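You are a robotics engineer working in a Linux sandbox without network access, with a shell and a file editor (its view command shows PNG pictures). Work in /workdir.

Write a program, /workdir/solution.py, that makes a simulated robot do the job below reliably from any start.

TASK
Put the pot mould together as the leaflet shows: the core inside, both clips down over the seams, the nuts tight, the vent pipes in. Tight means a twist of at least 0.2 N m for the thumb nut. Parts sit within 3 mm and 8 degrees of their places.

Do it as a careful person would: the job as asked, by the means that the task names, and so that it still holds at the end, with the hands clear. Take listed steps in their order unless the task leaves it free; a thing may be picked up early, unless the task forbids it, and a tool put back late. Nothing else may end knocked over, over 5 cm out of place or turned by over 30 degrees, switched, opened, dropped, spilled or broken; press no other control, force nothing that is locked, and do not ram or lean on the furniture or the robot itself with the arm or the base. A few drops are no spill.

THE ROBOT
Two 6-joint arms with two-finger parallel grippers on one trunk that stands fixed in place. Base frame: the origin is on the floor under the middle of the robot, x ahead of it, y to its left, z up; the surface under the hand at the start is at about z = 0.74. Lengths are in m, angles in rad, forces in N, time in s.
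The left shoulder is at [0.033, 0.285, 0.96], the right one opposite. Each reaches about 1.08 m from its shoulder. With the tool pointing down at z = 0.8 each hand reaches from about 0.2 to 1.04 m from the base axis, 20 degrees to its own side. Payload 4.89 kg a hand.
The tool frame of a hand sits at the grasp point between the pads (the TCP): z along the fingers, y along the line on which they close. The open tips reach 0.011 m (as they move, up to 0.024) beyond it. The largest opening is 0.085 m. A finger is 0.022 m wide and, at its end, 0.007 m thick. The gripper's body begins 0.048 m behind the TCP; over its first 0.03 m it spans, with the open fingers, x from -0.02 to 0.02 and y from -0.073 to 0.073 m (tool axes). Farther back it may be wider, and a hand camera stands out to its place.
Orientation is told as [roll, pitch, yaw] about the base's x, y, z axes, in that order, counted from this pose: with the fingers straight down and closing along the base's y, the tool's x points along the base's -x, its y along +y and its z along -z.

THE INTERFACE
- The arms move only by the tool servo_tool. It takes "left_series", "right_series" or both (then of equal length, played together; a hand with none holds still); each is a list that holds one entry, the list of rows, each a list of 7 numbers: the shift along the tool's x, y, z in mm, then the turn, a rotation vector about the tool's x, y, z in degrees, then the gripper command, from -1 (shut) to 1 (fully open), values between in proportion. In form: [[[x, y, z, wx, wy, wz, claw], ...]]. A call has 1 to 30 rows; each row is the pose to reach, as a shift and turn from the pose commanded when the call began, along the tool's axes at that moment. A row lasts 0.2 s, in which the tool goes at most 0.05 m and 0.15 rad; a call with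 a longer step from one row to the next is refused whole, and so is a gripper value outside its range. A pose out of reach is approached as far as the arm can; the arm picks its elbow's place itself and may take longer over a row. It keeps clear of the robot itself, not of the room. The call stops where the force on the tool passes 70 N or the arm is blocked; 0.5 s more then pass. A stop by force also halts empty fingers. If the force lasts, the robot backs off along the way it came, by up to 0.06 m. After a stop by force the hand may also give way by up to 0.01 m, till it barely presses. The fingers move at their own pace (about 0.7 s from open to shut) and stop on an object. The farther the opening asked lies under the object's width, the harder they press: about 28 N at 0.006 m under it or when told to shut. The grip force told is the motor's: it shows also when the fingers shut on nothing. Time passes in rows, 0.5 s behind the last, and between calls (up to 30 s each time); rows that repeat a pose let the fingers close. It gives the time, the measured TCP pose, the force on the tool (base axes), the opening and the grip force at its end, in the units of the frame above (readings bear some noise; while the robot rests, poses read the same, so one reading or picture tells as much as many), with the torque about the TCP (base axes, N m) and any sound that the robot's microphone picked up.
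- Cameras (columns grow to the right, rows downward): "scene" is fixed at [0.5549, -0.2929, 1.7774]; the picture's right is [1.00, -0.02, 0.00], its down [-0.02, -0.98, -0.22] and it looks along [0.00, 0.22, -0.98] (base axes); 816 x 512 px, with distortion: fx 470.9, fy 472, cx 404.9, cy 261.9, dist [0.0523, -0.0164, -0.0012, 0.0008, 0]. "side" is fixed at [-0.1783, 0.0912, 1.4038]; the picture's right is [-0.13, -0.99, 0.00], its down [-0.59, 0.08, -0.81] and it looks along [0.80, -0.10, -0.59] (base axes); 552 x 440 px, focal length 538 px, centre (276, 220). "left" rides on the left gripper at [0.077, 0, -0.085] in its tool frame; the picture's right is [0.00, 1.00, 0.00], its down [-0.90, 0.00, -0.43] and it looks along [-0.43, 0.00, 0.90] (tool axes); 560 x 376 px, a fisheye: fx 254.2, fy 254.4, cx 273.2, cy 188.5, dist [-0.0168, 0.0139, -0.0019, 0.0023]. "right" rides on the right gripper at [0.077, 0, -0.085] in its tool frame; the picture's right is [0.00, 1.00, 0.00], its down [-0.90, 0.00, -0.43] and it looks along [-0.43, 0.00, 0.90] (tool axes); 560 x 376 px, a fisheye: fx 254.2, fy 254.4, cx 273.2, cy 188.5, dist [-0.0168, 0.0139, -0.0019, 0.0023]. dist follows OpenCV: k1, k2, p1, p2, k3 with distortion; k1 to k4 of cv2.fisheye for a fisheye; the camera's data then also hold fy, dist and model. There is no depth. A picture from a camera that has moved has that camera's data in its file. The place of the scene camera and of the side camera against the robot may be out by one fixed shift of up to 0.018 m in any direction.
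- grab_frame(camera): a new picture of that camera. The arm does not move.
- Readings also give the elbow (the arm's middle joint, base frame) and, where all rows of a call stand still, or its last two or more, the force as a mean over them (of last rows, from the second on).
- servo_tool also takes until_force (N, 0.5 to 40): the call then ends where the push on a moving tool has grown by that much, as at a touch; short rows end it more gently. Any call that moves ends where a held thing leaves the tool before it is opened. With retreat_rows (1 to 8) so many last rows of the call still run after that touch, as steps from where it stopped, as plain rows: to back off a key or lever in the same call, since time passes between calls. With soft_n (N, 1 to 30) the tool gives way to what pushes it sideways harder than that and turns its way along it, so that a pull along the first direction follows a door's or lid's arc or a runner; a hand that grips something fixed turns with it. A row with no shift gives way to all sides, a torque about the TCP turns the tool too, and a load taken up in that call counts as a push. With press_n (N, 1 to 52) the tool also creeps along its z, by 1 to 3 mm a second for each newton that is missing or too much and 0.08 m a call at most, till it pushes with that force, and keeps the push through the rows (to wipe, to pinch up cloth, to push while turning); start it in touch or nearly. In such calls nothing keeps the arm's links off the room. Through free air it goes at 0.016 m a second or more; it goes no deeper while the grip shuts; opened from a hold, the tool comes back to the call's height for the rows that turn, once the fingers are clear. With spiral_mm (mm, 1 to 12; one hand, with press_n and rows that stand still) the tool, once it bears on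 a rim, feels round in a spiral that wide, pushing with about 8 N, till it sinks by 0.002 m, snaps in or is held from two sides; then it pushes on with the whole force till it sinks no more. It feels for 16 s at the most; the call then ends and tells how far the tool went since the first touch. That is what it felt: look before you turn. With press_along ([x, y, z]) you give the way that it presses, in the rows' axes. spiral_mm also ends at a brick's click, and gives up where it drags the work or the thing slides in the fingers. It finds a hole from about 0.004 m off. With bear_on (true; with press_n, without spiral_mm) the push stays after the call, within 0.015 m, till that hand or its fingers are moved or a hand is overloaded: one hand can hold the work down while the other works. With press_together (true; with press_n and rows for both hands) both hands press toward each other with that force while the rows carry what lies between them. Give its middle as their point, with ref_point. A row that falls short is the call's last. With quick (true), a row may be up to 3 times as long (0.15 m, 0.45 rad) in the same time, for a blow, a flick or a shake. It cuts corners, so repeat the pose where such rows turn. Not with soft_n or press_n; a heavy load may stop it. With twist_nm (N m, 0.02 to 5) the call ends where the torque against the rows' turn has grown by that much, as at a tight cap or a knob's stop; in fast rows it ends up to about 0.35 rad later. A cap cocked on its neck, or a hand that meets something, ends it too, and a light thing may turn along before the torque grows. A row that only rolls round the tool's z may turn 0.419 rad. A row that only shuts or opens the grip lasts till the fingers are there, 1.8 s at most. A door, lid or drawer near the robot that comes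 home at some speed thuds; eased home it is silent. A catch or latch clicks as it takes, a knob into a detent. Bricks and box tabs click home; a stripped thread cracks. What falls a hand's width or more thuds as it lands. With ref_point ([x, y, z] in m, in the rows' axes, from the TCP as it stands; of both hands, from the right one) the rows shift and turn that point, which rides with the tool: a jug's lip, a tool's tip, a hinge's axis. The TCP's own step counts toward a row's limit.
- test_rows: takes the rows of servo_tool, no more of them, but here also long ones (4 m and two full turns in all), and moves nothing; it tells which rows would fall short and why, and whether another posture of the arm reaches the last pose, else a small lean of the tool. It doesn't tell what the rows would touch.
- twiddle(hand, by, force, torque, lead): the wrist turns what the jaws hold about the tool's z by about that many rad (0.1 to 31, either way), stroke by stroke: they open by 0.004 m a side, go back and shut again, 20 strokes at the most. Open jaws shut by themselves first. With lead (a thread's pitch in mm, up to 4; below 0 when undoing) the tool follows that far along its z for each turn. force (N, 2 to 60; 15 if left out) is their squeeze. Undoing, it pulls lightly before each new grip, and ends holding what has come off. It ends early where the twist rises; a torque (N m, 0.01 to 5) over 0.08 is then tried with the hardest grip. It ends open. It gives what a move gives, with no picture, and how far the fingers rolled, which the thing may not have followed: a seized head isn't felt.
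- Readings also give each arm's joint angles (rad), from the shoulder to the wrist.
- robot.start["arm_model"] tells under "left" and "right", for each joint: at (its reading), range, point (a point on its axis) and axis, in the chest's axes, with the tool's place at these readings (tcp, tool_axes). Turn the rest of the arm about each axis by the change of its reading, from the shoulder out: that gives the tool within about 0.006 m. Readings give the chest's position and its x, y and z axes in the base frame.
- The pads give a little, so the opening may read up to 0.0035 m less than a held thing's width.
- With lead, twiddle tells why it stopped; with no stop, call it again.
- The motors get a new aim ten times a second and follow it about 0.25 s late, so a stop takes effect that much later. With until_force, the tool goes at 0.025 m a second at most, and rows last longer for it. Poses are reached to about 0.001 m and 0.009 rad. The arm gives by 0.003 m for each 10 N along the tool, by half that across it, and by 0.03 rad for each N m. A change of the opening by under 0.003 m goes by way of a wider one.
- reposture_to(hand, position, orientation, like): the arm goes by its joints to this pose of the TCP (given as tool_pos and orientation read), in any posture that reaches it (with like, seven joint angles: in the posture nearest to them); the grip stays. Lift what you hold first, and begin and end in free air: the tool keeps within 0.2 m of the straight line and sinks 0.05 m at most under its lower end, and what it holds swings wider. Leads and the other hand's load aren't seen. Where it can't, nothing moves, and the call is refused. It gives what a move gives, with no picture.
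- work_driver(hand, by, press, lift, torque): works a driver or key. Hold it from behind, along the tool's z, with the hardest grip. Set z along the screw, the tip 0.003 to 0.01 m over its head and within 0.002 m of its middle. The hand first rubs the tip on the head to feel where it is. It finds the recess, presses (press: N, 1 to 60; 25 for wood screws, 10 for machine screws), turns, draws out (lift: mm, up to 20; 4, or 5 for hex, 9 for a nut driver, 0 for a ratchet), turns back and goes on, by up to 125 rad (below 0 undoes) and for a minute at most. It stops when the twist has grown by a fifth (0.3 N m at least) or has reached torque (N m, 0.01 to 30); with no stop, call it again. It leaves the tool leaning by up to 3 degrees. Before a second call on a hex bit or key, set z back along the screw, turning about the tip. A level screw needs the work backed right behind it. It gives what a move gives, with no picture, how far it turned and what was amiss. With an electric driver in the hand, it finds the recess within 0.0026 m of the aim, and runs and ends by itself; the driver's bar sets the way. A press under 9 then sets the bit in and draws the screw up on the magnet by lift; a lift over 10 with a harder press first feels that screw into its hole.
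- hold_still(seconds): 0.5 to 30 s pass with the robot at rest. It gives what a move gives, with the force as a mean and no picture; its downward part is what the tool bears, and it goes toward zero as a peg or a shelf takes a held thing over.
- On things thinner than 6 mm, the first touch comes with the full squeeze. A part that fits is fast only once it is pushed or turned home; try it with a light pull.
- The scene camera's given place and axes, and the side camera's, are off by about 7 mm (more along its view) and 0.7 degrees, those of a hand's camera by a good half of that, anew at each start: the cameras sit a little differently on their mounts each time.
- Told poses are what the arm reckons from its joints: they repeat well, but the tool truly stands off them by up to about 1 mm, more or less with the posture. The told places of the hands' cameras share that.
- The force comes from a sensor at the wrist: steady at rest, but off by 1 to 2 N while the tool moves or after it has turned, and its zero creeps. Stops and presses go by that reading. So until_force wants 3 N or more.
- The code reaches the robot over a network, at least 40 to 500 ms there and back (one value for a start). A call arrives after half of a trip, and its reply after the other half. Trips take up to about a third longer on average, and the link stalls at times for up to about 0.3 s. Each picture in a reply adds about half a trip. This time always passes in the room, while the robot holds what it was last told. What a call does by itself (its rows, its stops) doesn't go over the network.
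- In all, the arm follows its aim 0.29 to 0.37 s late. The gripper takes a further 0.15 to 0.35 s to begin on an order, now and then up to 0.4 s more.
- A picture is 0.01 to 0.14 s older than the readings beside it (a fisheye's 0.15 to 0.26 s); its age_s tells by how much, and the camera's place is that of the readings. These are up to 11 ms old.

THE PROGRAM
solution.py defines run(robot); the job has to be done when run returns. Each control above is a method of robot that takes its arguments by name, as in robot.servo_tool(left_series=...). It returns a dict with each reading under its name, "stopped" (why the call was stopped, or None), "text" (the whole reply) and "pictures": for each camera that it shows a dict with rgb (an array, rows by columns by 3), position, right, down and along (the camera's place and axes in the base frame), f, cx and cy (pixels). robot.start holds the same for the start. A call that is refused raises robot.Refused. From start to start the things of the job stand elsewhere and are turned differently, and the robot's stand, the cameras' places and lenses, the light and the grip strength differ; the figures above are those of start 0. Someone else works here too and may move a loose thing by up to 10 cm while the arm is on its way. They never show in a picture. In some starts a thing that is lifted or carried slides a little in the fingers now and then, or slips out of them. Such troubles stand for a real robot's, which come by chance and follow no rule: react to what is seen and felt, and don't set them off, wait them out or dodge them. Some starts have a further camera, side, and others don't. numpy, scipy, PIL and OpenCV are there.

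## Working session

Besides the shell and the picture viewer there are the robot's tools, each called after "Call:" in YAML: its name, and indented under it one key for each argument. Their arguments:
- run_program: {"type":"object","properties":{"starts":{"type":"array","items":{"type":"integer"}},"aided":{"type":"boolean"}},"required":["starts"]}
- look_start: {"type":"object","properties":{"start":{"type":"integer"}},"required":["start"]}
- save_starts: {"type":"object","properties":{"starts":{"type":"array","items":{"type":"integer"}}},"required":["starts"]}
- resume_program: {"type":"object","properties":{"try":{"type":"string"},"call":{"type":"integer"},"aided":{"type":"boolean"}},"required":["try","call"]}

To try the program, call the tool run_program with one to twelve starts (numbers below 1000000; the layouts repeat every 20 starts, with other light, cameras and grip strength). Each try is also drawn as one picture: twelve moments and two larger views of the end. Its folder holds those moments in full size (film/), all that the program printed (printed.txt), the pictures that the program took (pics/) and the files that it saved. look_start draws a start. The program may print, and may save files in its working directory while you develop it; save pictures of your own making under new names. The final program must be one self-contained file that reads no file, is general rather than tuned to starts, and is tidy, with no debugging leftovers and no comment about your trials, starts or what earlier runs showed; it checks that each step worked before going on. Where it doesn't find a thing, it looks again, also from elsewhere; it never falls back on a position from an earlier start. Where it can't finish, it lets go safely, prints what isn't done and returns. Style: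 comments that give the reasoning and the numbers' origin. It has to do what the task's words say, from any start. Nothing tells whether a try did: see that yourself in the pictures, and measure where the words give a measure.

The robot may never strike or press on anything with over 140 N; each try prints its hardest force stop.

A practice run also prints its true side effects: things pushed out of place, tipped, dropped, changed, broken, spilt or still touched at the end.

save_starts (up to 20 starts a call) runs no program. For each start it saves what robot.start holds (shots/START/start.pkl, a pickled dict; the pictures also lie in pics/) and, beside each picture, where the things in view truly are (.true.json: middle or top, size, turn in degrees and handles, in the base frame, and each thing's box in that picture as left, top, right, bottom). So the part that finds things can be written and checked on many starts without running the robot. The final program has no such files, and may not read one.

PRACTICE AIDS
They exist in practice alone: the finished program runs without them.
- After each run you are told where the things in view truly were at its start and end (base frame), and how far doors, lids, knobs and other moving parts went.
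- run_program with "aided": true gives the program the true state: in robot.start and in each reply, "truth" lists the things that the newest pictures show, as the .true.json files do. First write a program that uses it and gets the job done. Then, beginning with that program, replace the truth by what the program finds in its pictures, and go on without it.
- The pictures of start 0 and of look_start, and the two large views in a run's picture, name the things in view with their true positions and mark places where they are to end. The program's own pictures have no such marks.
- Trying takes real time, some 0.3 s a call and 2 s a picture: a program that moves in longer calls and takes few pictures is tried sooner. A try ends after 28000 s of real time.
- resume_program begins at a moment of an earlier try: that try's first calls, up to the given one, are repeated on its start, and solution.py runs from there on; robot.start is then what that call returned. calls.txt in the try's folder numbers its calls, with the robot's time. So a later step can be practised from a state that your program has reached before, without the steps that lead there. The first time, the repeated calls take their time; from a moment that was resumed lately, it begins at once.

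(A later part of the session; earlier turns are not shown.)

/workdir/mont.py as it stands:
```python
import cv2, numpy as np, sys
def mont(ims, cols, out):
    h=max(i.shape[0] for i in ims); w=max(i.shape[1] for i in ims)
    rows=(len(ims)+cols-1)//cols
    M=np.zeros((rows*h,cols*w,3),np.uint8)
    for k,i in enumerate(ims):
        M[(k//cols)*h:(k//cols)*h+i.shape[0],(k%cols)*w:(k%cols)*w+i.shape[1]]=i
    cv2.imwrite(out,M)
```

```bash
cd /workdir && cat src/f_find.py
```

```text
# ---------------------------------------------------------------- the parts


class Kind:
    """One kind of thing, with what is needed to find, hold and fit it.

    hue: its range of hues in degrees (None: black). vivid: saturations at which to cut it out.
    downs: its directions that point down when it has fallen over. foot: its height as laid out.
    grip: the tool in its frame. width: what the fingers then span.
    seat: its place in the base's frame; a half turn gives the other one.
    entry: the height of its foot over the table at which it meets its pin, stud, seam or hole.
    """

    def __init__(self, name, shape, hue, vivid, *, downs=(), foot=0, is_round=False,
                 grip=None, width=0, seat=None, entry=0, count=1):
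        self.name, self.shape, self.hue, self.vivid, self.is_round = name, shape, hue, vivid, is_round
        self.grip, self.width, self.seat, self.entry, self.count = grip, width, seat, entry, count
        self.rests = [shift(z=foot)]
        for down in downs:
            lying = np.eye(4)
            lying[:3, :3] = Rotation.align_vectors([(0, 0, -1)], [down])[0].as_matrix()
            self.rests.append(shift(z=-carry(lying, shape.corners)[:, 2].min()) @ lying)

    def masks(self, view):
        """The pixels that have its colour, cut more and more strictly."""
        hue, vivid, bright = view.tones()
        if self.hue is None:
            return [bright < 0.5, bright < 0.35]
        tinted = ((hue - self.hue[0]) % 360 < (self.hue[1] - self.hue[0]) % 360) & (bright > 0.08)
        glare = False
        if self.shape is NUT:  # brass mirrors the lamp, and then outshines the table round it
            small = cv2.resize(np.uint8(np.clip(bright * 160, 0, 255)), None, fx=0.25, fy=0.25)
            glare = bright > cv2.resize(cv2.medianBlur(small, 31), tuple(view.size)) / 160 + 0.12
        return [tinted & (vivid > level) | glare for level in self.vivid]


# The grips keep the finger tips off the table and off whatever stands next to the seat. A half is
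# held by its lug, right over the stud, so that pressing it down does not turn it in the fingers.
STEPS = (
    Kind("core", CORE, (325, 5), (0.3,), downs=((0, 0, 1), (1, 0, 0.04)), is_round=True,
         grip=upright(0, 0, 30, 0), width=52.5, seat=shift(z=18), entry=36),
    Kind("half", HALF, (135, 195), (0.2,), downs=((-1, 0, 0), (49, 66, 0)), count=2,
         grip=upright(58, 0, 38, 0), width=20, seat=shift(0.3, 0, 14), entry=82.7),
    Kind("clip", CLIP, (3, 29), (0.3, 0.45), downs=((0, 1, 0), (0, -1, 0), (1, 0, 0)), count=2,
         grip=upright(0, 0, 32, math.pi / 2), width=21.5, seat=shift(0, 56.7, 14), entry=64),
    Kind("plate", PLATE, (208, 250), (0.25,), downs=((0, 0, 1),),
         grip=upright(0, 0, 34, 0), width=36, seat=shift(z=64), entry=82.7),
    Kind("nut", NUT, (26, 90), (0.3, 0.5), downs=((0, 0, 1), (1, 0, 0), (5.4, 0, -4)), is_round=True, count=2,
         grip=upright(0, 0, 26.5, 0), width=26, seat=shift(*STUDS[0], 72), entry=82.7),
    Kind("pipe", PIPE, None, (), downs=((1, 0, 0),), foot=12, is_round=True, count=2,
         grip=upright(0, 0, 57, 0), width=12, seat=shift(*VENTS[0], 64), entry=72),
)
PIPE_RACK = Kind("rack", RACK, (27, 55), (0.12, 0.17, 0.24, 0.33))
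RACK_HOLES = (shift(28, 0, 12), shift(-28, 0, 12))


class Thing:
    """A thing where it was seen. guesses: the poses that would explain the sight, best first."""

    def __init__(self, kind, guesses, score=1.0):
        self.kind, self.guesses, self.pose, self.score = kind, guesses, guesses[0], score

    def middle(self):
        return carry(self.pose, self.kind.shape.middle)

    def body(self):
        return self.kind.shape, self.pose


# ---------------------------------------------------------------- finding things


def silhouette(view, shape, pose, corner, zoom, size):
    """The shape as the camera sees it, in a square window of the picture."""
    mask = np.zeros((size, size), np.uint8)
    for wall in shape.solids:
        lower, upper = np.int32((view.pixels(carry(pose, wall)) - corner) * zoom * 16)
        for face in (lower, upper, *np.stack([lower, upper, np.roll(upper, 1, 0), np.roll(lower, 1, 0)], 1)):
            cv2.fillPoly(mask, [face], 1, shift=4)
    return mask


def centre_of(mask):
    moments = cv2.moments(np.uint8(mask), True)
    return np.array([moments["m10"], moments["m01"]]) / max(moments["m00"], 1)


def explain(view, kind, rests, outline):
    """The thing that would show as this patch of the picture, scored by how well they overlap."""
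    shape, size = kind.shape, 128
    middle, radius = cv2.minEnclosingCircle(outline)
    distance = norm(view.ground(middle, TABLE + shape.middle[2])[0] - place_of(view.pose))
    expected = shape.radius * view.focal[0] / distance
    if not 0.5 * expected < radius < 1.4 * expected:
        return None
    zoom = 40 / max(expected, radius)
    corner = np.array(middle) - size / 2 / zoom
    window = np.array([[zoom, 0, -corner[0] * zoom], [0, zoom, -corner[1] * zoom]])
    solid = cv2.drawContours(np.zeros(view.rgb.shape[:2], np.uint8), [outline], 0, 255, -1)
    patch = np.uint8(cv2.warpAffine(solid, window, (size, size)) > 127)
    # A loose part has bare table round it; a knot in the floor or a piece of a drawing has not.
    rim = cv2.dilate(patch, np.ones((25, 25))) > cv2.dilate(patch, np.ones((15, 15)))
    _, vivid, bright = (cv2.warpAffine(tone, window, (size, size))[rim] for tone in view.tones())
    if np.mean((vivid < 0.3) & (bright > 0.4)) < 0.4:
        return None
    guesses = []
    for rest in rests:
        centre = carry(rest, shape.middle)
        x, y, height = view.ground(middle, TABLE + centre[2])[0]
        tries = []
        for yaw in np.arange(0, math.tau, math.tau if kind.is_round and abs(rest[2, 2]) > 0.99 else math.pi / 12):
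            pose = shift(x, y, TABLE) @ turn(z=yaw) @ shift(*-centre[:2]) @ rest
            drawn = silhouette(view, shape, pose, corner, zoom, size)
            centres = np.array([centre_of(drawn), centre_of(patch)])
            drawn = np.roll(drawn, np.int32(np.round(centres[1] - centres[0]))[::-1], (0, 1))
            start, end = view.ground(centres / zoom + corner, height)
            tries.append(((drawn & patch).sum() / (drawn | patch).sum(), shift(*end - start) @ pose))
            if patch.sum() < 0.25 * drawn.sum():
                break
        guesses += [this for k, this in enumerate(tries) if tries[k - 1][0] <= this[0] >= tries[(k + 1) % len(tries)][0]]
    guesses.sort(key=lambda guess: -guess[0])
    best = guesses[0][0]
    return Thing(kind, [pose for overlap, pose in guesses if overlap > best - 0.18], best)


def sightings(view, kind, rests, near, within):
    """The things of this kind that the picture shows within so many mm of a place, best first."""
    found = []
    for mask in kind.masks(view):
        for outline in cv2.findContours(np.uint8(mask), cv2.RETR_LIST, cv2.CHAIN_APPROX_NONE)[0]:
            middle = outline[:, 0].mean(0)
            if (cv2.contourArea(outline, True) < -8 and view.inside(middle, 8)
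                    and norm((view.ground(middle, TABLE + 20)[0] - near)[:2]) < within):
                found.append(explain(view, kind, rests, outline))
    things = []
    for thing in sorted((thing for thing in found if thing and thing.score > 0.45), key=lambda t: -t.score):
        if all(norm(thing.middle() - other.middle()) > 12 for other in things):
            things.append(thing)
    return things


def colour_share(view, kind, pose, others=()):
    """Of the surface that the camera should see of a part there, the share that has its colour."""
    eye = carry(inv(pose), place_of(view.pose))
    skin = kind.shape.skin
    points = carry(pose, skin[~kind.shape.hides(skin + 4 * unit(eye - skin), eye)])
    columns, rows = np.int32(np.round(view.pixels(points[view.open_to(points, others)]))).T
    return float(kind.masks(view)[0][rows, columns].mean()) if len(rows) > 10 else 0.0


def flat(pose, x):
    """The pose moved over the table: two shifts and a turn about the upright through it."""
    return shift(*place_of(pose) + (x[0], x[1], 0)) @ turn(z=x[2]) @ shift(*-place_of(pose)) @ pose


def locate(view, bodies, spread, reaches=(8, 5, 3, 2, 1.5, 1.5)):
    """Slides these bodies over the table as one till they match the picture.

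    Returns the first one's pose, the share of edges matched and the number of edge points in view.
    """
    first, camera = bodies[0][1], view.pose
    back = inv(first)
    x, match, count = fit(lambda x: [(view, camera, [(shape, flat(first, x) @ back @ pose) for shape, pose in bodies])],
                          spread, reaches)
    return flat(first, x), match, count


def base_sightings(view):
    """Likely poses of the base, each with a score. It mirrors the room, so only its outline tells it."""
    cell = 2.5
    xs, ys = np.arange(150, 1000, cell), np.arange(-500, 500, cell)
    pixels = view.pixels(np.stack(np.broadcast_arrays(xs[None], ys[:, None], TABLE + 14), -1))
    top = view.sample(view.smooth, pixels).mean(2)
    slope = (cv2.Sobel(top, -1, 1, 0) + 1j * cv2.Sobel(top, -1, 0, 1)) / 8 * view.inside(pixels)
    # Squaring the slope makes an edge count the same whichever of its sides is the darker.
    edges = ndimage.gaussian_filter(slope ** 2 / (np.abs(slope) ** 2 + 3 ** 2), 0.8)
    # The upper rims of the slab and of its round boss.
    rims = BASE.edges[(BASE.edges[:, 11] == 1) & (BASE.edges[:, 2] < 20)]
    yaws, scores = np.arange(0, math.pi, 0.06), []
    for yaw in yaws:
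        at = np.int32(np.round(carry(turn(z=yaw), rims[:, :3])[:, :2] / cell)) + 46
        kernel = np.zeros((93, 93), complex)
        np.add.at(kernel, (at[:, 1], at[:, 0]), ((rims[:, 6] + 1j * rims[:, 7]) * np.exp(1j * yaw)) ** 2)
        scores.append(sum(cv2.filter2D(np.float32(part(edges)), -1, np.float32(part(kernel)))
                          for part in (np.real, np.imag)) / len(rims))
    best, which, found = np.max(scores, 0), np.argmax(scores, 0), []
    for _ in range(3):
        row, column = np.unravel_index(best.argmax(), best.shape)
        found.append((float(best.max()), shift(xs[column], ys[row], TABLE) @ turn(z=yaws[which[row, column]])))
        cv2.circle(best, (int(column), int(row)), 20, 0, -1)
    return found
```

```bash
cd /workdir && cat src/g_job.py; cat src/z_dev.py
```

```text
# ---------------------------------------------------------------- the job

HIGH = TABLE + 300  # TCP height at which the hand passes over the leaflet, which is 265 mm tall
TIGHT = 0.35  # N m; the task asks for 0.2, and the wrist's reading is off by up to 0.1
PITCH = 1.25  # mm, of an M8 thread: the studs are 8 mm thick
THREAD = 6.7  # mm that a nut stands over its seat when it rests on the start of the thread


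def at_height(pose, z):
    return shift(z=z - pose[2, 3]) @ pose


def meet(views, things):
    """Where the rays to one thing in two pictures cross, and by how much they miss each other."""
    eyes = [place_of(view.pose) for view in views]
    rays = [unit(thing.middle() - eye) for thing, eye in zip(things, eyes)]
    lengths = np.linalg.lstsq(np.c_[rays[0], -rays[1]], eyes[1] - eyes[0], rcond=None)[0]
    first, second = (eye + ray * length for eye, ray, length in zip(eyes, rays, lengths))
    return (first + second) / 2, norm(first - second)


class Job:
    def __init__(self, robot):
        self.robot = robot
        self.arms = [Arm(robot, "left"), Arm(robot, "right")]
        self.arm = None  # the one at work; the other is parked
        self.base = None
        self.fitted = []  # (kind, pose in the base's frame)
        self.loose = []  # things seen on the table: leads for the search, and obstacles
        self.part = None  # the thing in the fingers, with the pose that it was taken from
        self.held = None  # its pose in the tool's frame
        self.bias = None  # what the edge fit reads for that pose when nothing has slid

    # ------------------------------------------------------------ what stands where

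    def mould(self):
        return [(BASE, self.base)] + [(kind.shape, self.base @ pose) for kind, pose in self.fitted]

    def obstacles(self, but=None):
        bodies = self.mould() + [thing.body() for thing in self.loose if thing is not but]
        return np.vstack([carry(pose, np.vstack([shape.skin, shape.edges[::4, :3]])) for shape, pose in bodies])

    def free_seats(self, kind):
        seats = [kind.seat, turn(z=math.pi) @ kind.seat]
        taken = [pose for other, pose in self.fitted if other is kind]
        return [seat for seat in seats if all(
            norm(carry(seat, kind.shape.middle) - carry(pose, kind.shape.middle)) > 10 for pose in taken)]

    def spot(self, view, kind, near, within, fallen=False):
        """Things of one kind in a picture. Standing pipes are found by way of their rack."""
        if kind.shape is not PIPE:
            return sightings(view, kind, kind.rests if fallen else kind.rests[:1], near, within)
        pipes = sightings(view, kind, kind.rests[1:], near, within) if fallen else []
        for rack in sightings(view, PIPE_RACK, PIPE_RACK.rests, near, within)[:2]:
            pose = locate(view, [rack.body()], (3, 3, 0.1), (5, 3, 2, 1.5))[0]
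            shares = [(colour_share(view, kind, pose @ hole, [(RACK, pose)]), pose @ hole) for hole in RACK_HOLES]
            pipes += [Thing(kind, [at], rack.score) for share, at in shares if share > 0.4 or not view.fisheye]
        return pipes

    def note(self, view, fallen=None):
        """Brings the list of loose things up to date. The work area reaches 520 mm from the base."""
        for kind in (*STEPS, PIPE_RACK):
            if sum(other is kind for other, _ in self.fitted) == kind.count:
                continue
            things = self.spot(view, kind, place_of(self.base), 520, kind is fallen)
            things = [thing for thing in things if not self.over_base(thing.middle(), 0)]
            self.loose = things + [old for old in self.loose if old.kind is not kind or all(
                norm(old.middle() - thing.middle()) > 40 for thing in things)]

    def over_base(self, point, margin):
        return bool((np.abs(carry(inv(self.base), point)[:2]) < BASE.high[:2] + margin).all())

    # ------------------------------------------------------------ getting about

    def rise_and_go(self, target):
        arm = self.arm
        arm.go(at_height(arm.aim, max(arm.aim[2, 3], HIGH - 60)), target)

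    def use(self, arm):
        """Parks the arm at work beside the table, and goes on with this one."""
        if self.arm not in (None, arm):
            self.arm.go(at_height(self.arm.aim, max(self.arm.aim[2, 3], HIGH)),
                        upright(280, self.arm.side * 600, HIGH, 0))
        self.arm = arm

    def look_down(self, place, aside=0):
        """A picture from over the leaflet's height, keeping off the wall behind the table."""
        spot = place[:2] - (50, 0)
        for angle in (-0.8, 0, 0.8):
            way = np.array([math.cos(angle), math.sin(angle)])
            spot = spot - way * max(0, (spot - self.base[:2, 3]) @ way - 200)
        if self.arm is None or norm(spot - self.arm.root) > 720:
            self.use(min(self.arms, key=lambda arm: norm(spot - arm.root)))
        self.arm.claw = 1.0
        self.rise_and_go(upright(max(spot[0], 260), spot[1] + aside, HIGH, 0))
        return self.arm.look()

    def travel(self, target):
        """Carries the part to this pose, no higher than is needed, so that a slip is a short fall."""
        arm, points = self.arm, self.obstacles()
        path = [arm.aim] + arm.line(arm.aim, target, 20)
        load = carry(self.held, self.part.kind.shape.corners)
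        heights = []
        for pose in path:
            corners = carry(pose, load) - place_of(pose)
            apart = np.linalg.norm(points[:, :2] - pose[:2, 3], axis=1)
            under_load = points[apart < np.linalg.norm(corners[:, :2], axis=1).max() + 35, 2]
            under_hand = points[apart < 110, 2]
            # 15 mm leave room for a part that has slid down in the fingers.
            heights.append(max(under_load.max(initial=TABLE) + 15 - corners[:, 2].min(),
                               under_hand.max(initial=TABLE)))
        heights = ndimage.maximum_filter1d(heights, 3)
        heights = np.minimum(np.maximum.accumulate(heights), np.maximum.accumulate(heights[::-1])[::-1])
        arm.go(*(at_height(pose, z) for pose, z in zip(path, heights)), step=20, halts=False)

    # ------------------------------------------------------------ the base and the cameras

    def overview(self, fallen=None):
        """Looks through the fixed camera with both arms out of its way."""
        self.use(None)
        view = View(self.robot.grab_frame(camera="scene")["pictures"]["scene"])
        if self.base is None:
            self.base = self.base_in(view)
        if self.base is not None:
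            self.note(view, fallen)

    def base_in(self, view):
        """The base's pose if this picture shows it. Other things' outlines score up to 0.9."""
        found = []
        for score, guess in base_sightings(view):
            # What is on the base may differ between its two ends.
            for pose in (guess, guess @ turn(z=math.pi))[:2 if self.fitted else 1]:
                bodies = [(BASE, pose)] + [(kind.shape, pose @ seat) for kind, seat in self.fitted]
                pose, match, count = locate(view, bodies, (4, 4, 0.04), (4, 3, 2, 1.5, 1.5))
                found.append(((score + match) * (count > 300), pose))
        score, pose = max(found, key=lambda f: f[0])
        return pose if score > 0.92 else None

    def find_base(self):
        """Looks for the base from on high: first where it was, then all over the work area."""
        spots = [(x, y) for x in (560, 380) for y in (0, 170, -170)]
        for x, y in spots if self.base is None else [self.base[:2, 3]] + spots:
            self.rise_and_go(upright(x - 30, y, HIGH, 0))
            pose = self.base_in(self.arm.look())
            if pose is not None:
                self.base = pose
                return
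        raise Trouble("the mould's base is not to be seen")

    def follow_base(self, view):
        """Measures the base anew in a close picture; it shifts a little as parts go on."""
        pose, match, count = locate(view, self.mould(), (2, 2, 0.02), (6, 4, 3, 2, 1.5, 1.5))
        print("   base", (place_of(pose) - place_of(self.base))[:2], round(match, 2), count)  #dev
        if match < 0.4:
            return False
        self.base = pose
        return True

    def calibrate(self):
        """Finds how the hand's camera sits on its mount, from four views round the base."""
        arm = self.arm
        for _ in range(3):
            self.find_base()
            base, middle, views, poses = self.base, place_of(self.base), [], []
            for yaw, height, back in ((0.6, 220, -20), (1.9, 130, 10), (-0.6, 120, 0), (-1.9, 160, 10)):
                arm.go(upright(*middle[:2], TABLE + height, arm.heading(middle) + yaw) @ shift(-back))
                views.append(arm.look())
                poses.append(locate(views[-1], [(BASE, base)], (8, 8, 0.05), (14, 12, 10, 7, 5, 3, 2))[0])
            points = BASE.corners[::7]

            def misses(x):
                return np.concatenate([x[:6] / (0.8, 0.8, 0.8, 0.0012, 0.0012, 0.0012)] + [
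                    (view.lens(carry(inv(view.told @ nudge(x[:6])) @ flat(base, x[6:]), points))
                     - view.pixels(carry(pose, points))).ravel() for view, pose in zip(views, poses)])

            # The four separate fits give a first guess; then all edges are fitted at once.
            x = least_squares(misses, np.zeros(9), x_scale=(1, 1, 1, 0.01, 0.01, 0.01, 1, 1, 0.01)).x
            mount, base = nudge(x[:6]), flat(base, x[6:])
            x, match, _ = fit(
                lambda x: [(view, view.told @ mount @ nudge(x[:6]), [(BASE, flat(base, x[6:]))]) for view in views],
                (3, 3, 4, 0.006, 0.006, 0.006, 2, 2, 0.02), (6, 5, 4, 3, 2, 2, 1.5, 1.5))
            print("cal", arm.name, place_of(mount @ nudge(x[:6])), turn_of(mount @ nudge(x[:6])) * 1000, round(match, 2))  #dev
            if match > 0.55:
                arm.mount, self.base = mount @ nudge(x[:6]), flat(base, x[6:])
                return
        raise Trouble(f"the {arm.name} camera's pictures of the base do not agree")

    # ------------------------------------------------------------ finding a part

    def leads(self, kind):
        """Places worth a look: where such parts were seen, then what new pictures turn up."""
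        def known():
            while True:
                things = [thing for thing in self.loose if thing.kind is kind and thing not in tried]
                if not things:
                    return
                tried.append(max(things, key=lambda thing: thing.score))
                yield tried[-1].middle()

        tried = []
        yield from itertools.islice(known(), 2)
        self.overview(kind)
        yield from itertools.islice(known(), 3)
        for x, y in ((0, 0), (-200, 0), (-150, 280), (100, 280), (100, -280), (-150, -280)):
            yield place_of(self.base) + (x, y, 0)

    def find(self, kind):
        """A loose part. Two pictures must agree on it, which a drawing on the leaflet fails."""
        for lead in self.leads(kind):
            self.loose = [thing for thing in self.loose
                          if thing.kind is not kind or norm(thing.middle() - lead) > 1]
            aside = math.copysign(40, self.arm.aim[1, 3] - lead[1]) if self.arm else 40
            views = [self.look_down(lead, aside), self.look_down(lead, -aside)]
            self.note(views[1])
            parts = []
            for pair in itertools.product(*(self.spot(view, kind, lead, 280, True) for view in views)):
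                point, miss = meet(views, pair)
                if miss < 8 and abs(point[2] - pair[1].middle()[2]) < 22 and pair[0].score + pair[1].score > 1.2:
                    parts.append(pair[1])
                if miss < 8: print("   pair", point, round(miss, 1), round(pair[0].score, 2), round(pair[1].score, 2))  #dev
            if parts:
                part = min(parts, key=lambda thing: norm(thing.middle() - lead))
                self.loose = [part] + [thing for thing in self.loose if norm(thing.middle() - part.middle()) > 15]
                self.examine(part, views[1], (5, 3, 2, 1.5))
                return part
        raise Trouble(f"no loose {kind.name} is to be seen")

    def examine(self, part, view, reaches):
        """Fits each guess of how the part lies to the picture and ranks them. True if one fits."""
        shape, ranked, screens = part.kind.shape, [], view.screens
        view.screens = screens + [thing.body() for thing in self.loose if thing is not part]
        for guess in part.guesses[:8]:
            spins = part.kind.is_round and abs(guess[2, 2]) > 0.99
            pose, match, count = locate(view, [(shape, guess)], (3, 3, 1e-4 if spins else 0.1), reaches)
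            ranked.append((match * math.sqrt(count), match, pose))
        ranked.sort(key=lambda entry: -entry[0])
        part.guesses = [pose for _, _, pose in ranked]
        part.pose = part.guesses[0]
        share = colour_share(view, part.kind, part.pose)
        view.screens = screens
        print("   examine", part.middle(), [(round(a, 1), round(b, 2), round(p[2, 2], 1), round(yaw_of(p), 1)) for a, b, p in ranked[:4]], round(share, 2))  #dev
        return ranked[0][1] > 0.4 and share > 0.5

    # ------------------------------------------------------------ picking up

    def strain(self, arm, tool, width, points):
        """How bad a pose is: too near other things, past the wrist's range, camera toward the leaflet."""
        near = carry(inv(tool), points[np.linalg.norm(points - place_of(tool), axis=1) < 170])
        boxes = hand_boxes(width)
        gaps = np.maximum(np.maximum(boxes[:, 0, None] - near, near - boxes[:, 1, None]), 0)
        room = np.linalg.norm(gaps, axis=2).min(initial=99)
        return 2 * max(0, 5 - room) + 30 * (abs(arm.wrist(tool)) > WRIST) + 0.6 * abs(wrap(yaw_of(tool @ DOWN)))

    def plan(self, part):
        """The arm, the tool's pose on the part and the seat that suit both ends of the move."""
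        kind, points, plans = part.kind, self.obstacles(part), []
        spins = [turn(z=a) for a in np.arange(0, math.tau, math.pi / 12 if kind.is_round else math.tau)]
        for arm, grip in itertools.product(self.arms, (kind.grip, kind.grip @ turn(z=math.pi))):
            picks = [(self.strain(arm, part.pose @ spin @ grip, kind.width + 20, points), part.pose @ spin @ grip)
                     for spin in spins]
            places = [(self.strain(arm, self.base @ seat @ spin @ grip, kind.width + 12, points), seat @ spin)
                      for seat in self.free_seats(kind) for spin in spins]
            (first, tool), (second, seat) = (min(options, key=lambda o: o[0]) for options in (picks, places))
            stretch = max(0, norm(part.pose[:2, 3] - arm.root) - 650) / 40
            plans.append((first + second + stretch + 3 * (arm is not self.arm), arm, tool, seat, grip))
        print("   plan", sorted(round(p[0], 1) for p in plans))  #dev
        return min(plans, key=lambda plan: plan[0])[1:]

    def pick(self, part):
        """Takes the part up and measures how it sits in the fingers. Returns its seat."""
        kind = part.kind
        for _ in range(3):
            arm, tool, seat, grip = self.plan(part)
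            points = self.obstacles()
            top = points[np.linalg.norm(points[:, :2] - tool[:2, 3], axis=1) < 85, 2].max()
            hover = at_height(tool, top + 40)
            if arm is self.arm and norm(place_of(inv(hover) @ arm.aim)) < 15 and norm(turn_of(inv(hover) @ arm.aim)) < 0.4:
                break
            self.use(arm)
            arm.claw = claw_for(kind.width + 20)
            if norm((hover - arm.aim)[:2, 3]) > 15:
                arm.go(at_height(arm.aim, max(arm.aim[2, 3], HIGH - 60)), at_height(hover, HIGH - 40), hover)
            else:
                arm.go(hover)
            if not self.examine(part, arm.look(), (8, 5, 3, 2, 1.5, 1.5)):
                raise Trouble(f"the {kind.name} is no longer where it was seen")
            if part.pose[2, 2] < 0.9:
                raise Trouble(f"the {kind.name} has fallen over")
        part.pose = tool @ inv(grip)
        tool = tool @ shift(y=-arm.off_centre)
        arm.go(at_height(tool, hover[2, 3]))
        if arm.touch(tool, 6):
            raise Trouble(f"the fingers met something on their way down to the {kind.name}")
        arm.grip(0)
        if abs(arm.width() - kind.width) > 3.5:
            raise Trouble(f"the fingers did not close on the {kind.name}")
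        view = arm.look()
        part.pose, match, _ = locate(view, [part.body()], (1, 1, 1e-4 if kind.is_round else 0.02), (4, 3, 2, 1.5))
        self.loose.remove(part)
        self.part, self.held = part, inv(view.tool) @ part.pose
        arm.off_centre = carry(self.held, place_of(grip))[1]
        self.bias = np.zeros(3)
        self.bias = self.slide(view)[0]
        print("   held", place_of(self.held), round(match, 2), "w", round(arm.width(), 1), "bias", self.bias)  #dev
        LOG("shut", kind.name, view, self.held)  #dev
        return seat

    def slide(self, view):
        """How far the part has slid along the pads (x, z) and turned between them, and the edge match."""
        camera, shape = view.pose, self.part.kind.shape

        def stage(x):
            return [(view, camera, [(shape, view.tool @ nudge((x[0], 0, x[1], 0, x[2], 0)) @ self.held)])]

        x, match, _ = fit(stage, (3, 4, 0.03), (8, 6, 4, 3, 2, 1.5, 1.5))
        return x - self.bias, match

    def check_hold(self, view):
        """Follows a slide of the part in the fingers. Less than 1.5 mm is the fit's own scatter."""
        kind = self.part.kind
        if abs(self.arm.width() - kind.width) > 4:
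            raise Trouble(f"the {kind.name} slipped out of the fingers")
        x, match = self.slide(view)
        held = nudge((x[0], 0, x[1], 0, x[2], 0)) @ self.held
        moved = norm(place_of(held) - place_of(self.held))
        print("   in hand", x[:2], round(math.degrees(x[2]), 1), "foot", place_of(held) - place_of(self.held), round(match, 2), round(colour_share(view, kind, view.tool @ held), 2))  #dev
        LOG("hover", kind.name, view, self.held)  #dev
        if moved > 1.5 and match > 0.45 and kind.shape is not PIPE:
            self.held = held
        view.screens.append((kind.shape, view.tool @ self.held))

    # ------------------------------------------------------------ fitting

    def goal(self, seat):
        """The tool's pose with the part in its seat. Pipes go by the plate, which has play on the studs."""
        if self.part.kind.shape is PIPE:
            plate = next(pose for kind, pose in self.fitted if kind.shape is PLATE)
            seat = shift(*plate[:2, 3]) @ turn(z=wrap(2 * yaw_of(plate)) / 2) @ seat
        return self.base @ seat @ inv(self.held)

    def insert(self, seat):
        """Brings the part over its seat and lowers it till it stands there."""
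        arm, kind = self.arm, self.part.kind
        depth = kind.entry - seat[2, 3]
        rest = THREAD if kind.shape is NUT else 0
        self.travel(self.goal(seat))
        for _ in range(4):
            view = arm.look()
            self.check_hold(view)
            if not self.follow_base(view):
                self.find_base()
                arm.go(at_height(self.goal(seat), HIGH - 60))
                self.travel(self.goal(seat))
                continue
            above = max(arm.aim[2, 3], self.goal(seat)[2, 3] + depth + 12)
            if arm.aim[2, 3] > self.goal(seat)[2, 3] + depth + 30:
                # A second look from nearer halves the error.
                arm.go(at_height(self.goal(seat), arm.aim[2, 3]))
                if arm.touch(shift(z=depth + 10) @ self.goal(seat), 6):
                    arm.go(at_height(arm.aim, above))
                    continue
                view = arm.look()
                self.check_hold(view)
                self.follow_base(view)
            goal = shift(z=rest) @ self.goal(seat)
            arm.go(at_height(goal, max(arm.aim[2, 3], goal[2, 3] + depth - rest + 5)))
            arm.touch(shift(z=-3) @ goal, 6)
            print("   down", place_of(arm.pose()) - place_of(goal))  #dev
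            for _ in range(2):
                if arm.pose()[2, 3] - goal[2, 3] > 2.5:
                    arm.press(10, spiral_mm=3.5)
                    print("   spiral", place_of(arm.pose()) - place_of(goal), arm.reply["stopped"])  #dev
            if arm.pose()[2, 3] - goal[2, 3] < 2.5:
                if not rest:
                    arm.press(10)
                    print("   press", place_of(arm.pose()) - place_of(goal))  #dev
                if abs(arm.pose()[2, 3] - goal[2, 3]) < 2.5:
                    return
            arm.go(at_height(arm.aim, above), step=10)
        raise Trouble(f"the {kind.name} does not go into its place")

    def tighten(self):
        """Runs the nut down its stud till the twist at the wrist has risen to TIGHT."""
        arm = self.arm
        if SKIP_NUTS: return  #dev
        for _ in range(6):
            arm.reply = self.robot.twiddle(hand=arm.name, by=31, force=15, torque=TIGHT, lead=PITCH)
            arm.aim = arm.pose()
            print("   twiddle", place_of(arm.aim), arm.reply["stopped"], [l for l in arm.reply["text"].split("\n") if "roll" in l or "strokes" in l])  #dev
            if "rose to the torque" in arm.reply["text"]:
                return
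        raise Trouble("the nut does not get tight")

    def release(self, seat):
        """Lets go, and checks in a picture that the part has stayed in its seat."""
        arm, kind = self.arm, self.part.kind
        arm.grip(kind.width + 12)
        self.part = None
        arm.go(shift(z=60) @ arm.aim, step=20)
        view = arm.look()
        view.screens.append((kind.shape, self.base @ seat))
        self.follow_base(view)
        view.screens[-1:] = self.mould()
        camera = view.pose
        if SKIP_NUTS and kind.shape is NUT: seat = shift(z=THREAD) @ seat  #dev
        x, match, _ = fit(lambda x: [(view, camera, [(kind.shape, self.base @ seat @ nudge((*x[:3], 0, 0, x[3])))])],
                          (1, 1, 0.5, 1e-4 if kind.is_round else 0.03), (5, 3, 2, 1.5, 1.5))
        pose = seat @ nudge((*x[:2], 0, 0, 0, x[3]))
        share = colour_share(view, kind, self.base @ pose)
        print("   after", x, round(match, 2), round(share, 2))  #dev
        LOG("after", kind.name, view, self.base @ pose)  #dev
        if share < 0.4 or norm(x[:3]) > 4:
            raise Trouble(f"the {kind.name} is not in its place")
        self.fitted.append((kind, pose))

    def free_hand(self):
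        """Sets a part that is still held down where it came from, opens and backs off."""
        arm, part = self.arm, self.part
        if arm is None:
            return
        try:
            if part and abs(arm.width() - part.kind.width) < 4:
                tool = part.pose @ inv(self.held)
                self.travel(tool)
                if arm.touch(shift(z=-6) @ tool, 5) and part.kind.shape is PIPE and arm.aim[2, 3] > tool[2, 3] + 3:
                    arm.press(8, spiral_mm=4)
            elif part:
                part.pose = at_height(arm.aim @ self.held, TABLE)
                print("   LOST at", place_of(arm.aim))  #dev
        finally:
            if part:
                part.score = 2  # it is the first to be looked for
                self.loose.append(part)
            self.part = None
            arm.grip(max(arm.width() + 14, 30))
            arm.go(shift(z=60) @ arm.aim, step=20)

    def fit_part(self, kind):
        for _ in range(6):
            print("==", kind.name, "t", round(max(a.reply["time"] for a in self.arms)))  #dev
            try:
                seat = self.pick(self.find(kind))
                self.insert(seat)
                if kind.shape is NUT:
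                    self.tighten()
                self.release(seat)
                return
            except Trouble as trouble:
                print(f"Trying again: {trouble}.")
                self.free_hand()
        raise Trouble(f"a {kind.name} could not be fitted")

    def do(self):
        for arm in self.arms:
            self.use(arm)
        self.overview()
        unseen = self.base is None
        for arm in self.arms[::-1]:
            self.use(arm)
            self.calibrate()
        if unseen:
            self.overview()
        for kind in STEPS:
            for _ in range(kind.count):
                self.fit_part(kind)


def run(robot):
    job = Job(robot)
    try:
        job.do()
    except (Trouble, robot.Refused) as trouble:
        missing = [kind.name for kind in STEPS if sum(other is kind for other, _ in job.fitted) < kind.count]
        print(f"Stopped: {trouble}. Not done: {', '.join(missing)}.")
    try:
        job.use(None)
    except (Trouble, robot.Refused) as trouble:
        print(f"The arm could not be parked: {trouble}.")


import pickle
np.set_printoptions(precision=1, suppress=True, linewidth=200, legacy="1.25")
SKIP_NUTS = __SKIP__
TRUTH = []
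def LOG(stage, name, view, pose):
    with open("log.pkl", "ab") as f:
        pickle.dump(dict(stage=stage, name=name, rgb=view.rgb, cam=view.pose, tool=view.tool, pose=pose, lens=(view.focal, view.centre, view.dist), truth=TRUTH[-1] if TRUTH else None, n=len(TRUTH)), f)
_run = run
def run(robot):
    class Spy:
        start, Refused = robot.start, robot.Refused
        def __getattr__(self, name):
            def call(**k):
                d = getattr(robot, name)(**k)
                if name == "grab_frame": TRUTH.append(d.get("truth"))
                return d
            return call
    import sys, traceback
    out = sys.stdout; sys.stdout = open("dev.txt", "w", buffering=1)
    try: _run(Spy())
    except Exception: traceback.print_exc(file=sys.stdout)
    sys.stdout = out
    print("".join(l for l in open("dev.txt") if not l.startswith(("  ", "==", "cal")))[-500:])
```

```bash
cd /workdir && cat dev.py sm.py pv.py build.py; ls runs; ls runs/008_start48 | head -20; cat mock.py
```

```text
import pickle,glob,json
from mont import mont
def load(*names):
    g={}
    for n in names: exec(compile(open(f'/workdir/src/{n}.py').read(),n,'exec'),g)
    return g
def overlay(g,view,things,k=5,box=None,pad=12):
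    import numpy as np,cv2
    tr=[g['Trace'](view,s,p,things[:i]+things[i+1:],1.5) for i,(s,p) in enumerate(things)]
    px=[view.pixels(g['carry'](p,t.points)) for t,(s,p) in zip(tr,things)]
    al=np.vstack(px+[view.pixels(g['carry'](p,s.corners)) for s,p in things])
    lo=np.clip(al.min(0)-pad,0,view.size-10).astype(int); hi=np.clip(al.max(0)+pad,10,view.size).astype(int)
    if box: k=box/max(hi-lo)
    im=cv2.warpAffine(view.rgb[:,:,::-1],np.array([[k,0,-lo[0]*k],[0,k,-lo[1]*k]],float),tuple(int(v) for v in np.maximum((hi-lo)*k,10)),flags=cv2.INTER_CUBIC)
    for t,q,(s,p) in zip(tr,px,things):
        m=t.misses(view.pose,p)
        for a,mm,w in zip(q,m,t.weight):
            c=(0,255,0) if abs(mm)<0.5 and w>0 else ((0,255,255) if w>0 else (255,0,255))
            cv2.circle(im,tuple(((a-lo)*k*16).astype(int)),18,c,-1,cv2.LINE_AA,4)
    return im
def rectify(g,view,pose,z,xr,yr,k=8,grid=10):
    import numpy as np,cv2
    xs=np.arange(xr[0],xr[1],1/k); ys=np.arange(yr[1],yr[0],-1/k)
    X,Y=np.meshgrid(xs,ys)
    px=view.pixels(g['carry'](pose,np.stack([X,Y,0*X+z],-1)))
    im=cv2.remap(view.rgb[:,:,::-1].copy(),px.astype(np.float32),None,cv2.INTER_CUBIC)
    return im
import sys,re
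# compact view of dev.txt
keep=sys.argv[2].split(',') if len(sys.argv)>2 else None
out=[]
for l in open(sys.argv[1]+'/dev.txt'):
    l=re.sub(r'\s+',' ',l.strip()).replace('[ ','[').replace(' ]',']').replace(', ',',').replace('it sank and bears again,or is held from two sides','sank')
    w=l.split(' ')[0]
    if w in('pair','plan') and not keep: continue
    if keep and w not in keep and w not in('==','Trying','Stopped:'): continue
    if w=='examine' and not keep: m=re.findall(r'\(([^)]*)\)',l); l='ex '+' '.join(','.join(x.split(',')[:3]) for x in m[:2])+' c'+l.split(' ')[-1]
    out.append(('\n' if w in('==','Trying') else '| ')+l)
print(' '.join(out))
import sys,glob,cv2
from mont import mont
# pv.py out cols run:call run:call ...  (first picture at or after the call; t<sec> picks by time; +n further pictures)
ims=[]
for a in sys.argv[3:]:
    run,c=a.split(':'); n=1
    if '+' in c: c,n=c.split('+'); n=int(n)
    d=glob.glob(f'runs/{run}*')[0]
    if c[0]=='t': c=next(l.split()[0] for l in open(d+'/calls.txt') if l[0].isdigit() and float(l.split()[1])>=float(c[1:]))
    fs=sorted((int(f.split('/')[-1].split('_')[0]),f) for f in glob.glob(d+'/pics/*.png'))
    for k,f in [x for x in fs if x[0]>=int(c)][:n]:
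        im=cv2.imread(f); im=cv2.resize(im,(560,376),interpolation=cv2.INTER_AREA) if im.shape[1]>560 else im
        cv2.putText(im,f'{run}:{k}',(4,14),0,.5,(0,255,255),1); ims.append(im)
mont(ims,int(sys.argv[2]),f'v/{sys.argv[1]}.png')
import sys,re
mode=sys.argv[1] if len(sys.argv)>1 else 'final'
s=''.join(open(f'/workdir/src/{n}.py').read() for n in ('a_geom','b_shape','c_models','d_view','e_arm','f_find','g_job'))
if mode=='final': s=''.join(l for l in s.splitlines(True) if not l.rstrip().endswith('#dev'))
else: s+=open('/workdir/src/z_dev.py').read().replace('__SKIP__',str(mode=='skip'))
open('/workdir/solution.py','w').write(s); compile(s,'s','exec'); print(mode,len(s.splitlines()),'lines')
002_start2
003_start2
004_start2
005_start1
006_start20
006_start23
006_start25
006_start26
006_start27
006_start32
007_start40
007_start42
007_start45
007_start48
008_start40
008_start42
008_start45
008_start48
calls.txt
dev.txt
film
film.png
log.pkl
pics
printed.txt
solution.py
"""Kinematic stand-in for the robot: flat-shaded pictures, simple grasping and contact. For logic tests only."""
import sys,pickle,math,numpy as np,cv2,importlib.util,os
sys.path.insert(0,'/workdir'); import data
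spec=importlib.util.spec_from_file_location('S','/workdir/solution.py'); S=importlib.util.module_from_spec(spec); spec.loader.exec_module(S)
from scipy.spatial.transform import Rotation as Ro
shift,turn,inv,carry=S.shift,S.turn,S.inv,S.carry
COL={'core':(225,70,105),'half':(45,140,120),'clip':(215,90,25),'plate':(90,120,205),'nut':(200,160,45),'pipe':(30,28,26),'rack':(205,170,110),'base':(150,145,140)}
KIND={k.name:k for k in (*S.STEPS,S.PIPE_RACK)}
NAME={'mould core':'core','mould half':'half','seam clip':'clip','pouring plate':'plate','thumb nut':'nut','vent pipe':'pipe','pipe rack':'rack','mould base':'base'}
class Refused(Exception): pass
class B:
    def __init__(s,name,pose): s.name,s.pose=name,pose; s.shape=S.BASE if name=='base' else KIND[name].shape
class Mock:
    Refused=Refused
    def __init__(s,n,events=None):
        s.st=pickle.load(open(f'/workdir/shots/{n%20}/start.pkl','rb')); s.rng=np.random.default_rng(n); s.t=0; s.events=events or (lambda m,w:None); s.n=0; s.hits=[]
        s.bodies=[]
        for t in data.truths(data.layout(n)):
            if t['name'] in NAME:
                nm=NAME[t['name']]; p=shift(t['centre'][0]*1000,t['centre'][1]*1000,t['foot_top_z'][0]*1000)@turn(z=math.radians(t['yaw']))
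                s.bodies.append(B(nm,p@shift(-36) if nm=='half' else p))
        pipes=[b for b in s.bodies if b.name=='pipe']; s.bodies=[b for b in s.bodies if b.name!='rack']
        d=pipes[0].pose[:2,3]-pipes[1].pose[:2,3]; s.bodies.append(B('rack',shift(*(pipes[0].pose[:2,3]+pipes[1].pose[:2,3])/2,740)@turn(z=math.atan2(d[1],d[0]))))
        s.start=s.st; s.tool={};s.lens={};s.w={};s.held={};s.mount={}
        for a in ('left','right'):
            A=S.Arm(s,a); s.tool[a]=A.aim; s.lens[a]=A.lens_on_tool; s.w[a]=85; s.held[a]=None; s.mount[a]=S.nudge(s.rng.normal(size=6)*[2,2,2,.005,.005,.005])
        s.rays={}
    def base(s): return [b for b in s.bodies if b.name=='base'][0]
    def reply(s,stopped=None,text=''):
        d={'time':s.t,'stopped':stopped,'text':text+str(stopped),'pictures':{}}
        for a,T in s.tool.items():
            d[a+'_tool_pos']=list(T[:3,3]/1000); d[a+'_orientation']=list(Ro.from_matrix((T@S.DOWN)[:3,:3]).as_euler('xyz')); d[a+'_gripper_width']=s.w[a]/1000; d[a+'_force']=[0,0,0]
        return d
    def depth(s,b,pose):
        """how deep a body at this pose sticks in things"""
        pts=carry(pose,np.vstack([b.shape.skin,b.shape.corners]))
        if pts[:,2].min()<739.7: return 'table'
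        for o in s.bodies:
            if o is b or np.linalg.norm(carry(o.pose,o.shape.middle)-carry(pose,b.shape.middle))>o.shape.radius+b.shape.radius: continue
            if o.name=='rack' and b.name=='pipe':
                q=carry(inv(o.pose),pts[pts[:,2].argmin()])
                if q[2]>11.7 and min(np.hypot(q[0]-28,q[1]),np.hypot(q[0]+28,q[1]))<6: continue
            if o.name=='base' and b.name=='core' and np.linalg.norm((o.pose-pose)[:2,3])<3 and pose[2,2]>.99 and pose[2,3]>757.7: continue
            if o.name=='base' and b.name=='nut' and pose[2,2]>.99 and not getattr(b,'on',0):
                q=carry(inv(o.pose),pose[:3,3])
                if np.hypot(abs(q[0])-60,q[1])<2:
                    if q[2]<78.7: return 'thread'
                    continue
            if o.shape.holds(carry(inv(o.pose),pts)).sum()>3 or b.shape.holds(carry(inv(pose)@o.pose,np.vstack([o.shape.corners,o.shape.skin]))).sum()>25: return o.name
    def bump(s,a,T):
        bx=S.hand_boxes(s.w[a]); c=np.array([[b[i,0],b[j,1],b[k,2]] for b in bx for i in (0,1) for j in (0,1) for k in (0,1)])
        if carry(T,c)[:,2].min()<739.5: return 'table'
        for o in s.bodies:
            if s.held[a] and o is s.held[a][0] or np.linalg.norm(o.pose[:3,3]-T[:3,3])>300: continue
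            p=carry(inv(T)@o.pose,o.shape.skin)
            if ((p>bx[:,0,None]+1)&(p<bx[:,1,None]-1)).all(2).any(): return o.name
    def settle(s,b):
        k=KIND[b.name]; up=b.pose[2,:3]
        def near(r):
            u=r[2,:3]
            return abs(u[2]-up[2]) if k.is_round else min(np.linalg.norm(u*m-up) for m in {'clip':[(1,1,1),(-1,1,-1)],'half':[(1,1,1),(1,-1,-1)]}.get(b.name,[(1,1,1)]))
        e=min(near(r) for r in k.rests)
        if e>0.25: print('   MOCK: let go askew',b.name,round(e,2))
        z=b.pose[2,3]
        while not s.depth(b,shift(z=-.3)@b.pose): b.pose=shift(z=-.3)@b.pose
        if z-b.pose[2,3]>4: print('   MOCK: fell',b.name,round(z-b.pose[2,3]))
    def fingers(s,a,claw):
        w=(claw+1)*42.5; T=s.tool[a]
        if s.held[a]:
            if w>s.w[a]+1: b=s.held[a][0]; s.held[a]=None; s.w[a]=w; s.settle(b)
            return
        if w<s.w[a]-.5:
            for b in s.bodies:
                p=carry(inv(T)@b.pose,np.vstack([b.shape.edges[:,:3],b.shape.skin])); p=p[(abs(p[:,0])<11)&(p[:,2]<S.tip_reach(40))&(p[:,2]>-14)&(abs(p[:,1])<s.w[a]/2+1)]
                if len(p)>5 and np.ptp(p[:,1])>w:
                    b.pose=shift(*(-T[:3,1]*(p[:,1].max()+p[:,1].min())/2))@b.pose; s.w[a]=np.ptp(p[:,1])-.3; s.held[a]=(b,inv(T)@b.pose); s.t+=.7; s.events(s,'grip'); return
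        s.w[a]=w
    def move(s,a,T):
        A=s.tool[a]; d=inv(A)@T; six=np.r_[d[:3,3],S.turn_of(d)]; low=min(A[2,3],T[2,3])<900
        n=int(max(np.linalg.norm(six[:3])/(0.4 if np.linalg.norm(six[:3])<6 else 4),np.linalg.norm(six[3:])/.03)*low)+1
        for k in range(1,n+1):
            P=A@S.nudge(six*k/n); h=s.held[a]
            why=low and (s.bump(a,P) or h and (P[2,3]<s.tool[a][2,3]-.01 or np.linalg.norm((P-s.tool[a])[:2,3])>1) and s.depth(h[0],P@h[1]))
            if why: return why
            s.tool[a]=P
            if h: h[0].pose=P@h[1]
    def servo_tool(s,left_series=None,right_series=None,until_force=None,press_n=None,spiral_mm=None,**k):
        a='left' if left_series else 'right'; rows=(left_series or right_series)[0]; A=s.tool[a]; prev=np.eye(4); s.t+=.8
        assert 1<=len(rows)<=30
        for r in rows:
            P=S.nudge(np.r_[r[:3],np.radians(r[3:6])]); d=inv(prev)@P; prev=P
            if np.linalg.norm(d[:3,3])>50 or np.linalg.norm(S.turn_of(d))>.15 or abs(r[6])>1: raise Refused(f'step {r}')
        if press_n:
            s.t+=2+6*bool(spiral_mm)
            def sink():
                for _ in range(400):
                    if s.move(a,shift(z=-.2)@s.tool[a]): return
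            sink(); T=s.tool[a]; h=s.held[a]
            for t in np.arange(0,(spiral_mm or 0)*10,.4):
                P=shift(t/10*math.cos(t),t/10*math.sin(t),-2)@T
                if h and not s.depth(h[0],P@h[1]): s.tool[a]=P; h[0].pose=P@h[1]; sink(); break
            return s.reply()
        for r in rows:
            s.t+=.2; why=s.move(a,A@S.nudge(np.r_[r[:3],np.radians(r[3:6])]))
            if why:
                if not until_force: print('   MOCK: CRASH into',why,s.tool[a][:3,3].round()); s.hits.append(why)
                return s.reply('the force on the tool changed')
            s.fingers(a,r[6]); had=s.held[a]; s.a=a; s.events(s,'row')
            if had and not s.held[a]: s.w[a]=0; return s.reply('the held thing left the tool')
        return s.reply()
    def twiddle(s,hand,**k):
        s.fingers(hand,-1); s.t+=170
        if s.held[hand]:
            b=s.held[hand][0]
            if not getattr(b,'on',0): b.on=1; dz=812-b.pose[2,3]; b.pose=shift(z=dz)@b.pose; s.tool[hand]=shift(z=dz)@s.tool[hand]
            s.held[hand]=None; s.w[hand]=34
            return s.reply('the twist at the wrist rose to the torque asked for')
        return s.reply()
    def grab_frame(s,camera):
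        p=dict(s.st['pictures'][camera]); s.t+=.6
        if camera in s.tool:
            C=s.tool[camera]@s.lens[camera]; p.update(position=C[:3,3]/1000,right=C[:3,0],down=C[:3,1],along=C[:3,2])
        v=S.View(p,s.mount.get(camera)); K=2; im=np.full((v.size[1]*K,v.size[0]*K,3),(212,205,198),np.uint8); eye=v.pose[:3,3]; faces=[]
        def add(pts,col,n,key):
            if carry(inv(v.pose),pts)[:,2].min()>3: faces.append((key,np.int32((v.pixels(pts)*K+(K-1)/2)*16),tuple(float(c) for c in np.array(col)*(.78+.22*n[2]+.12*n[0]))))
        def body(shape,pose,col,pri=0):
            e=carry(inv(pose),eye); far=np.linalg.norm(carry(pose,shape.middle)-eye); R=pose[:3,:3]
            for w in sorted(shape.walls,key=lambda w:(not S.is_solid(w[0]),abs(w[:,0,2].mean()-e[2])*-1)):
                lo,up=w; n=S.unit(np.cross(np.roll(lo,-1,0)-lo,up-lo)); solid=S.is_solid(lo)
                for k in np.argsort(-np.linalg.norm(lo-e,axis=1)):
                    if solid and n[k]@(e-lo[k])>0: j=(k+1)%len(lo); add(carry(pose,np.array([lo[k],lo[j],up[j],up[k]])),col,R@n[k],(pri,-far))
                if shape is S.BASE and up[0,2]>60 and not pri: continue
                for rim,c in ((lo,-1),(up,1)):
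                    if (e[2]-rim[0,2])*c>0: add(carry(pose,rim),col if solid else np.array(col)*.3,R[:,2]*c*(1 if rim[0,2]!=18 else .2),(pri,-far))
            if shape is S.CORE and e[2]<0: add(carry(pose,np.c_[S.ring(7),np.zeros(len(S.ring(7)))]),np.array(col)*.4,R[:,2],(pri,-far))
        for b in s.bodies:
            hold=any(h and h[0] is b for h in s.held.values())
            body(b.shape,b.pose,COL[b.name],9 if hold else {'base':0,'rack':0,'core':1,'half':2,'clip':2,'plate':4}.get(b.name,5) if carry(b.pose,b.shape.middle)[2]>770 or b.name in('base','rack') else 2)
        if camera in s.tool:
            for lo,hi in S.hand_boxes(s.w[camera])[3:]:
                c=v.pixels(carry(s.tool[camera],np.array([[(lo,hi)[i][0],(lo,hi)[j][1],(lo,hi)[k][2]] for i in (0,1) for j in (0,1) for k in (0,1)])))
                faces.append(((10,0),cv2.convexHull(np.int32(c*K*16))[:,0],(45,38,35)))
        for _,px,col in sorted(faces,key=lambda f:f[0]): cv2.fillPoly(im,[px],col,shift=4)
        im=cv2.resize(im,tuple(v.size),interpolation=cv2.INTER_AREA); p['rgb']=np.uint8(np.clip(im+s.rng.normal(size=im.shape)*1.5,0,255))
        cv2.imwrite(f'/tmp/mock/{s.n:03d}.png',p['rgb'][:,:,::-1]); s.n+=1; s.events(s,'look')
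        return {'pictures':{camera:p}}
    def report(s):
        Bp=s.base().pose
        print('MOCK t',round(s.t),'crashes',s.hits,[(b.name,tuple(int(round(x)) for x in (inv(Bp)@b.pose)[:3,3]),round(float(b.pose[2,2]),2)) for b in s.bodies if b.name not in('base','rack')])
os.makedirs('/tmp/mock',exist_ok=True); os.chdir('/tmp/mock')
if __name__=='__main__':
    m=Mock(int(sys.argv[1])); (S._run if hasattr(S,'_run') else S.run)(m); m.report()
```

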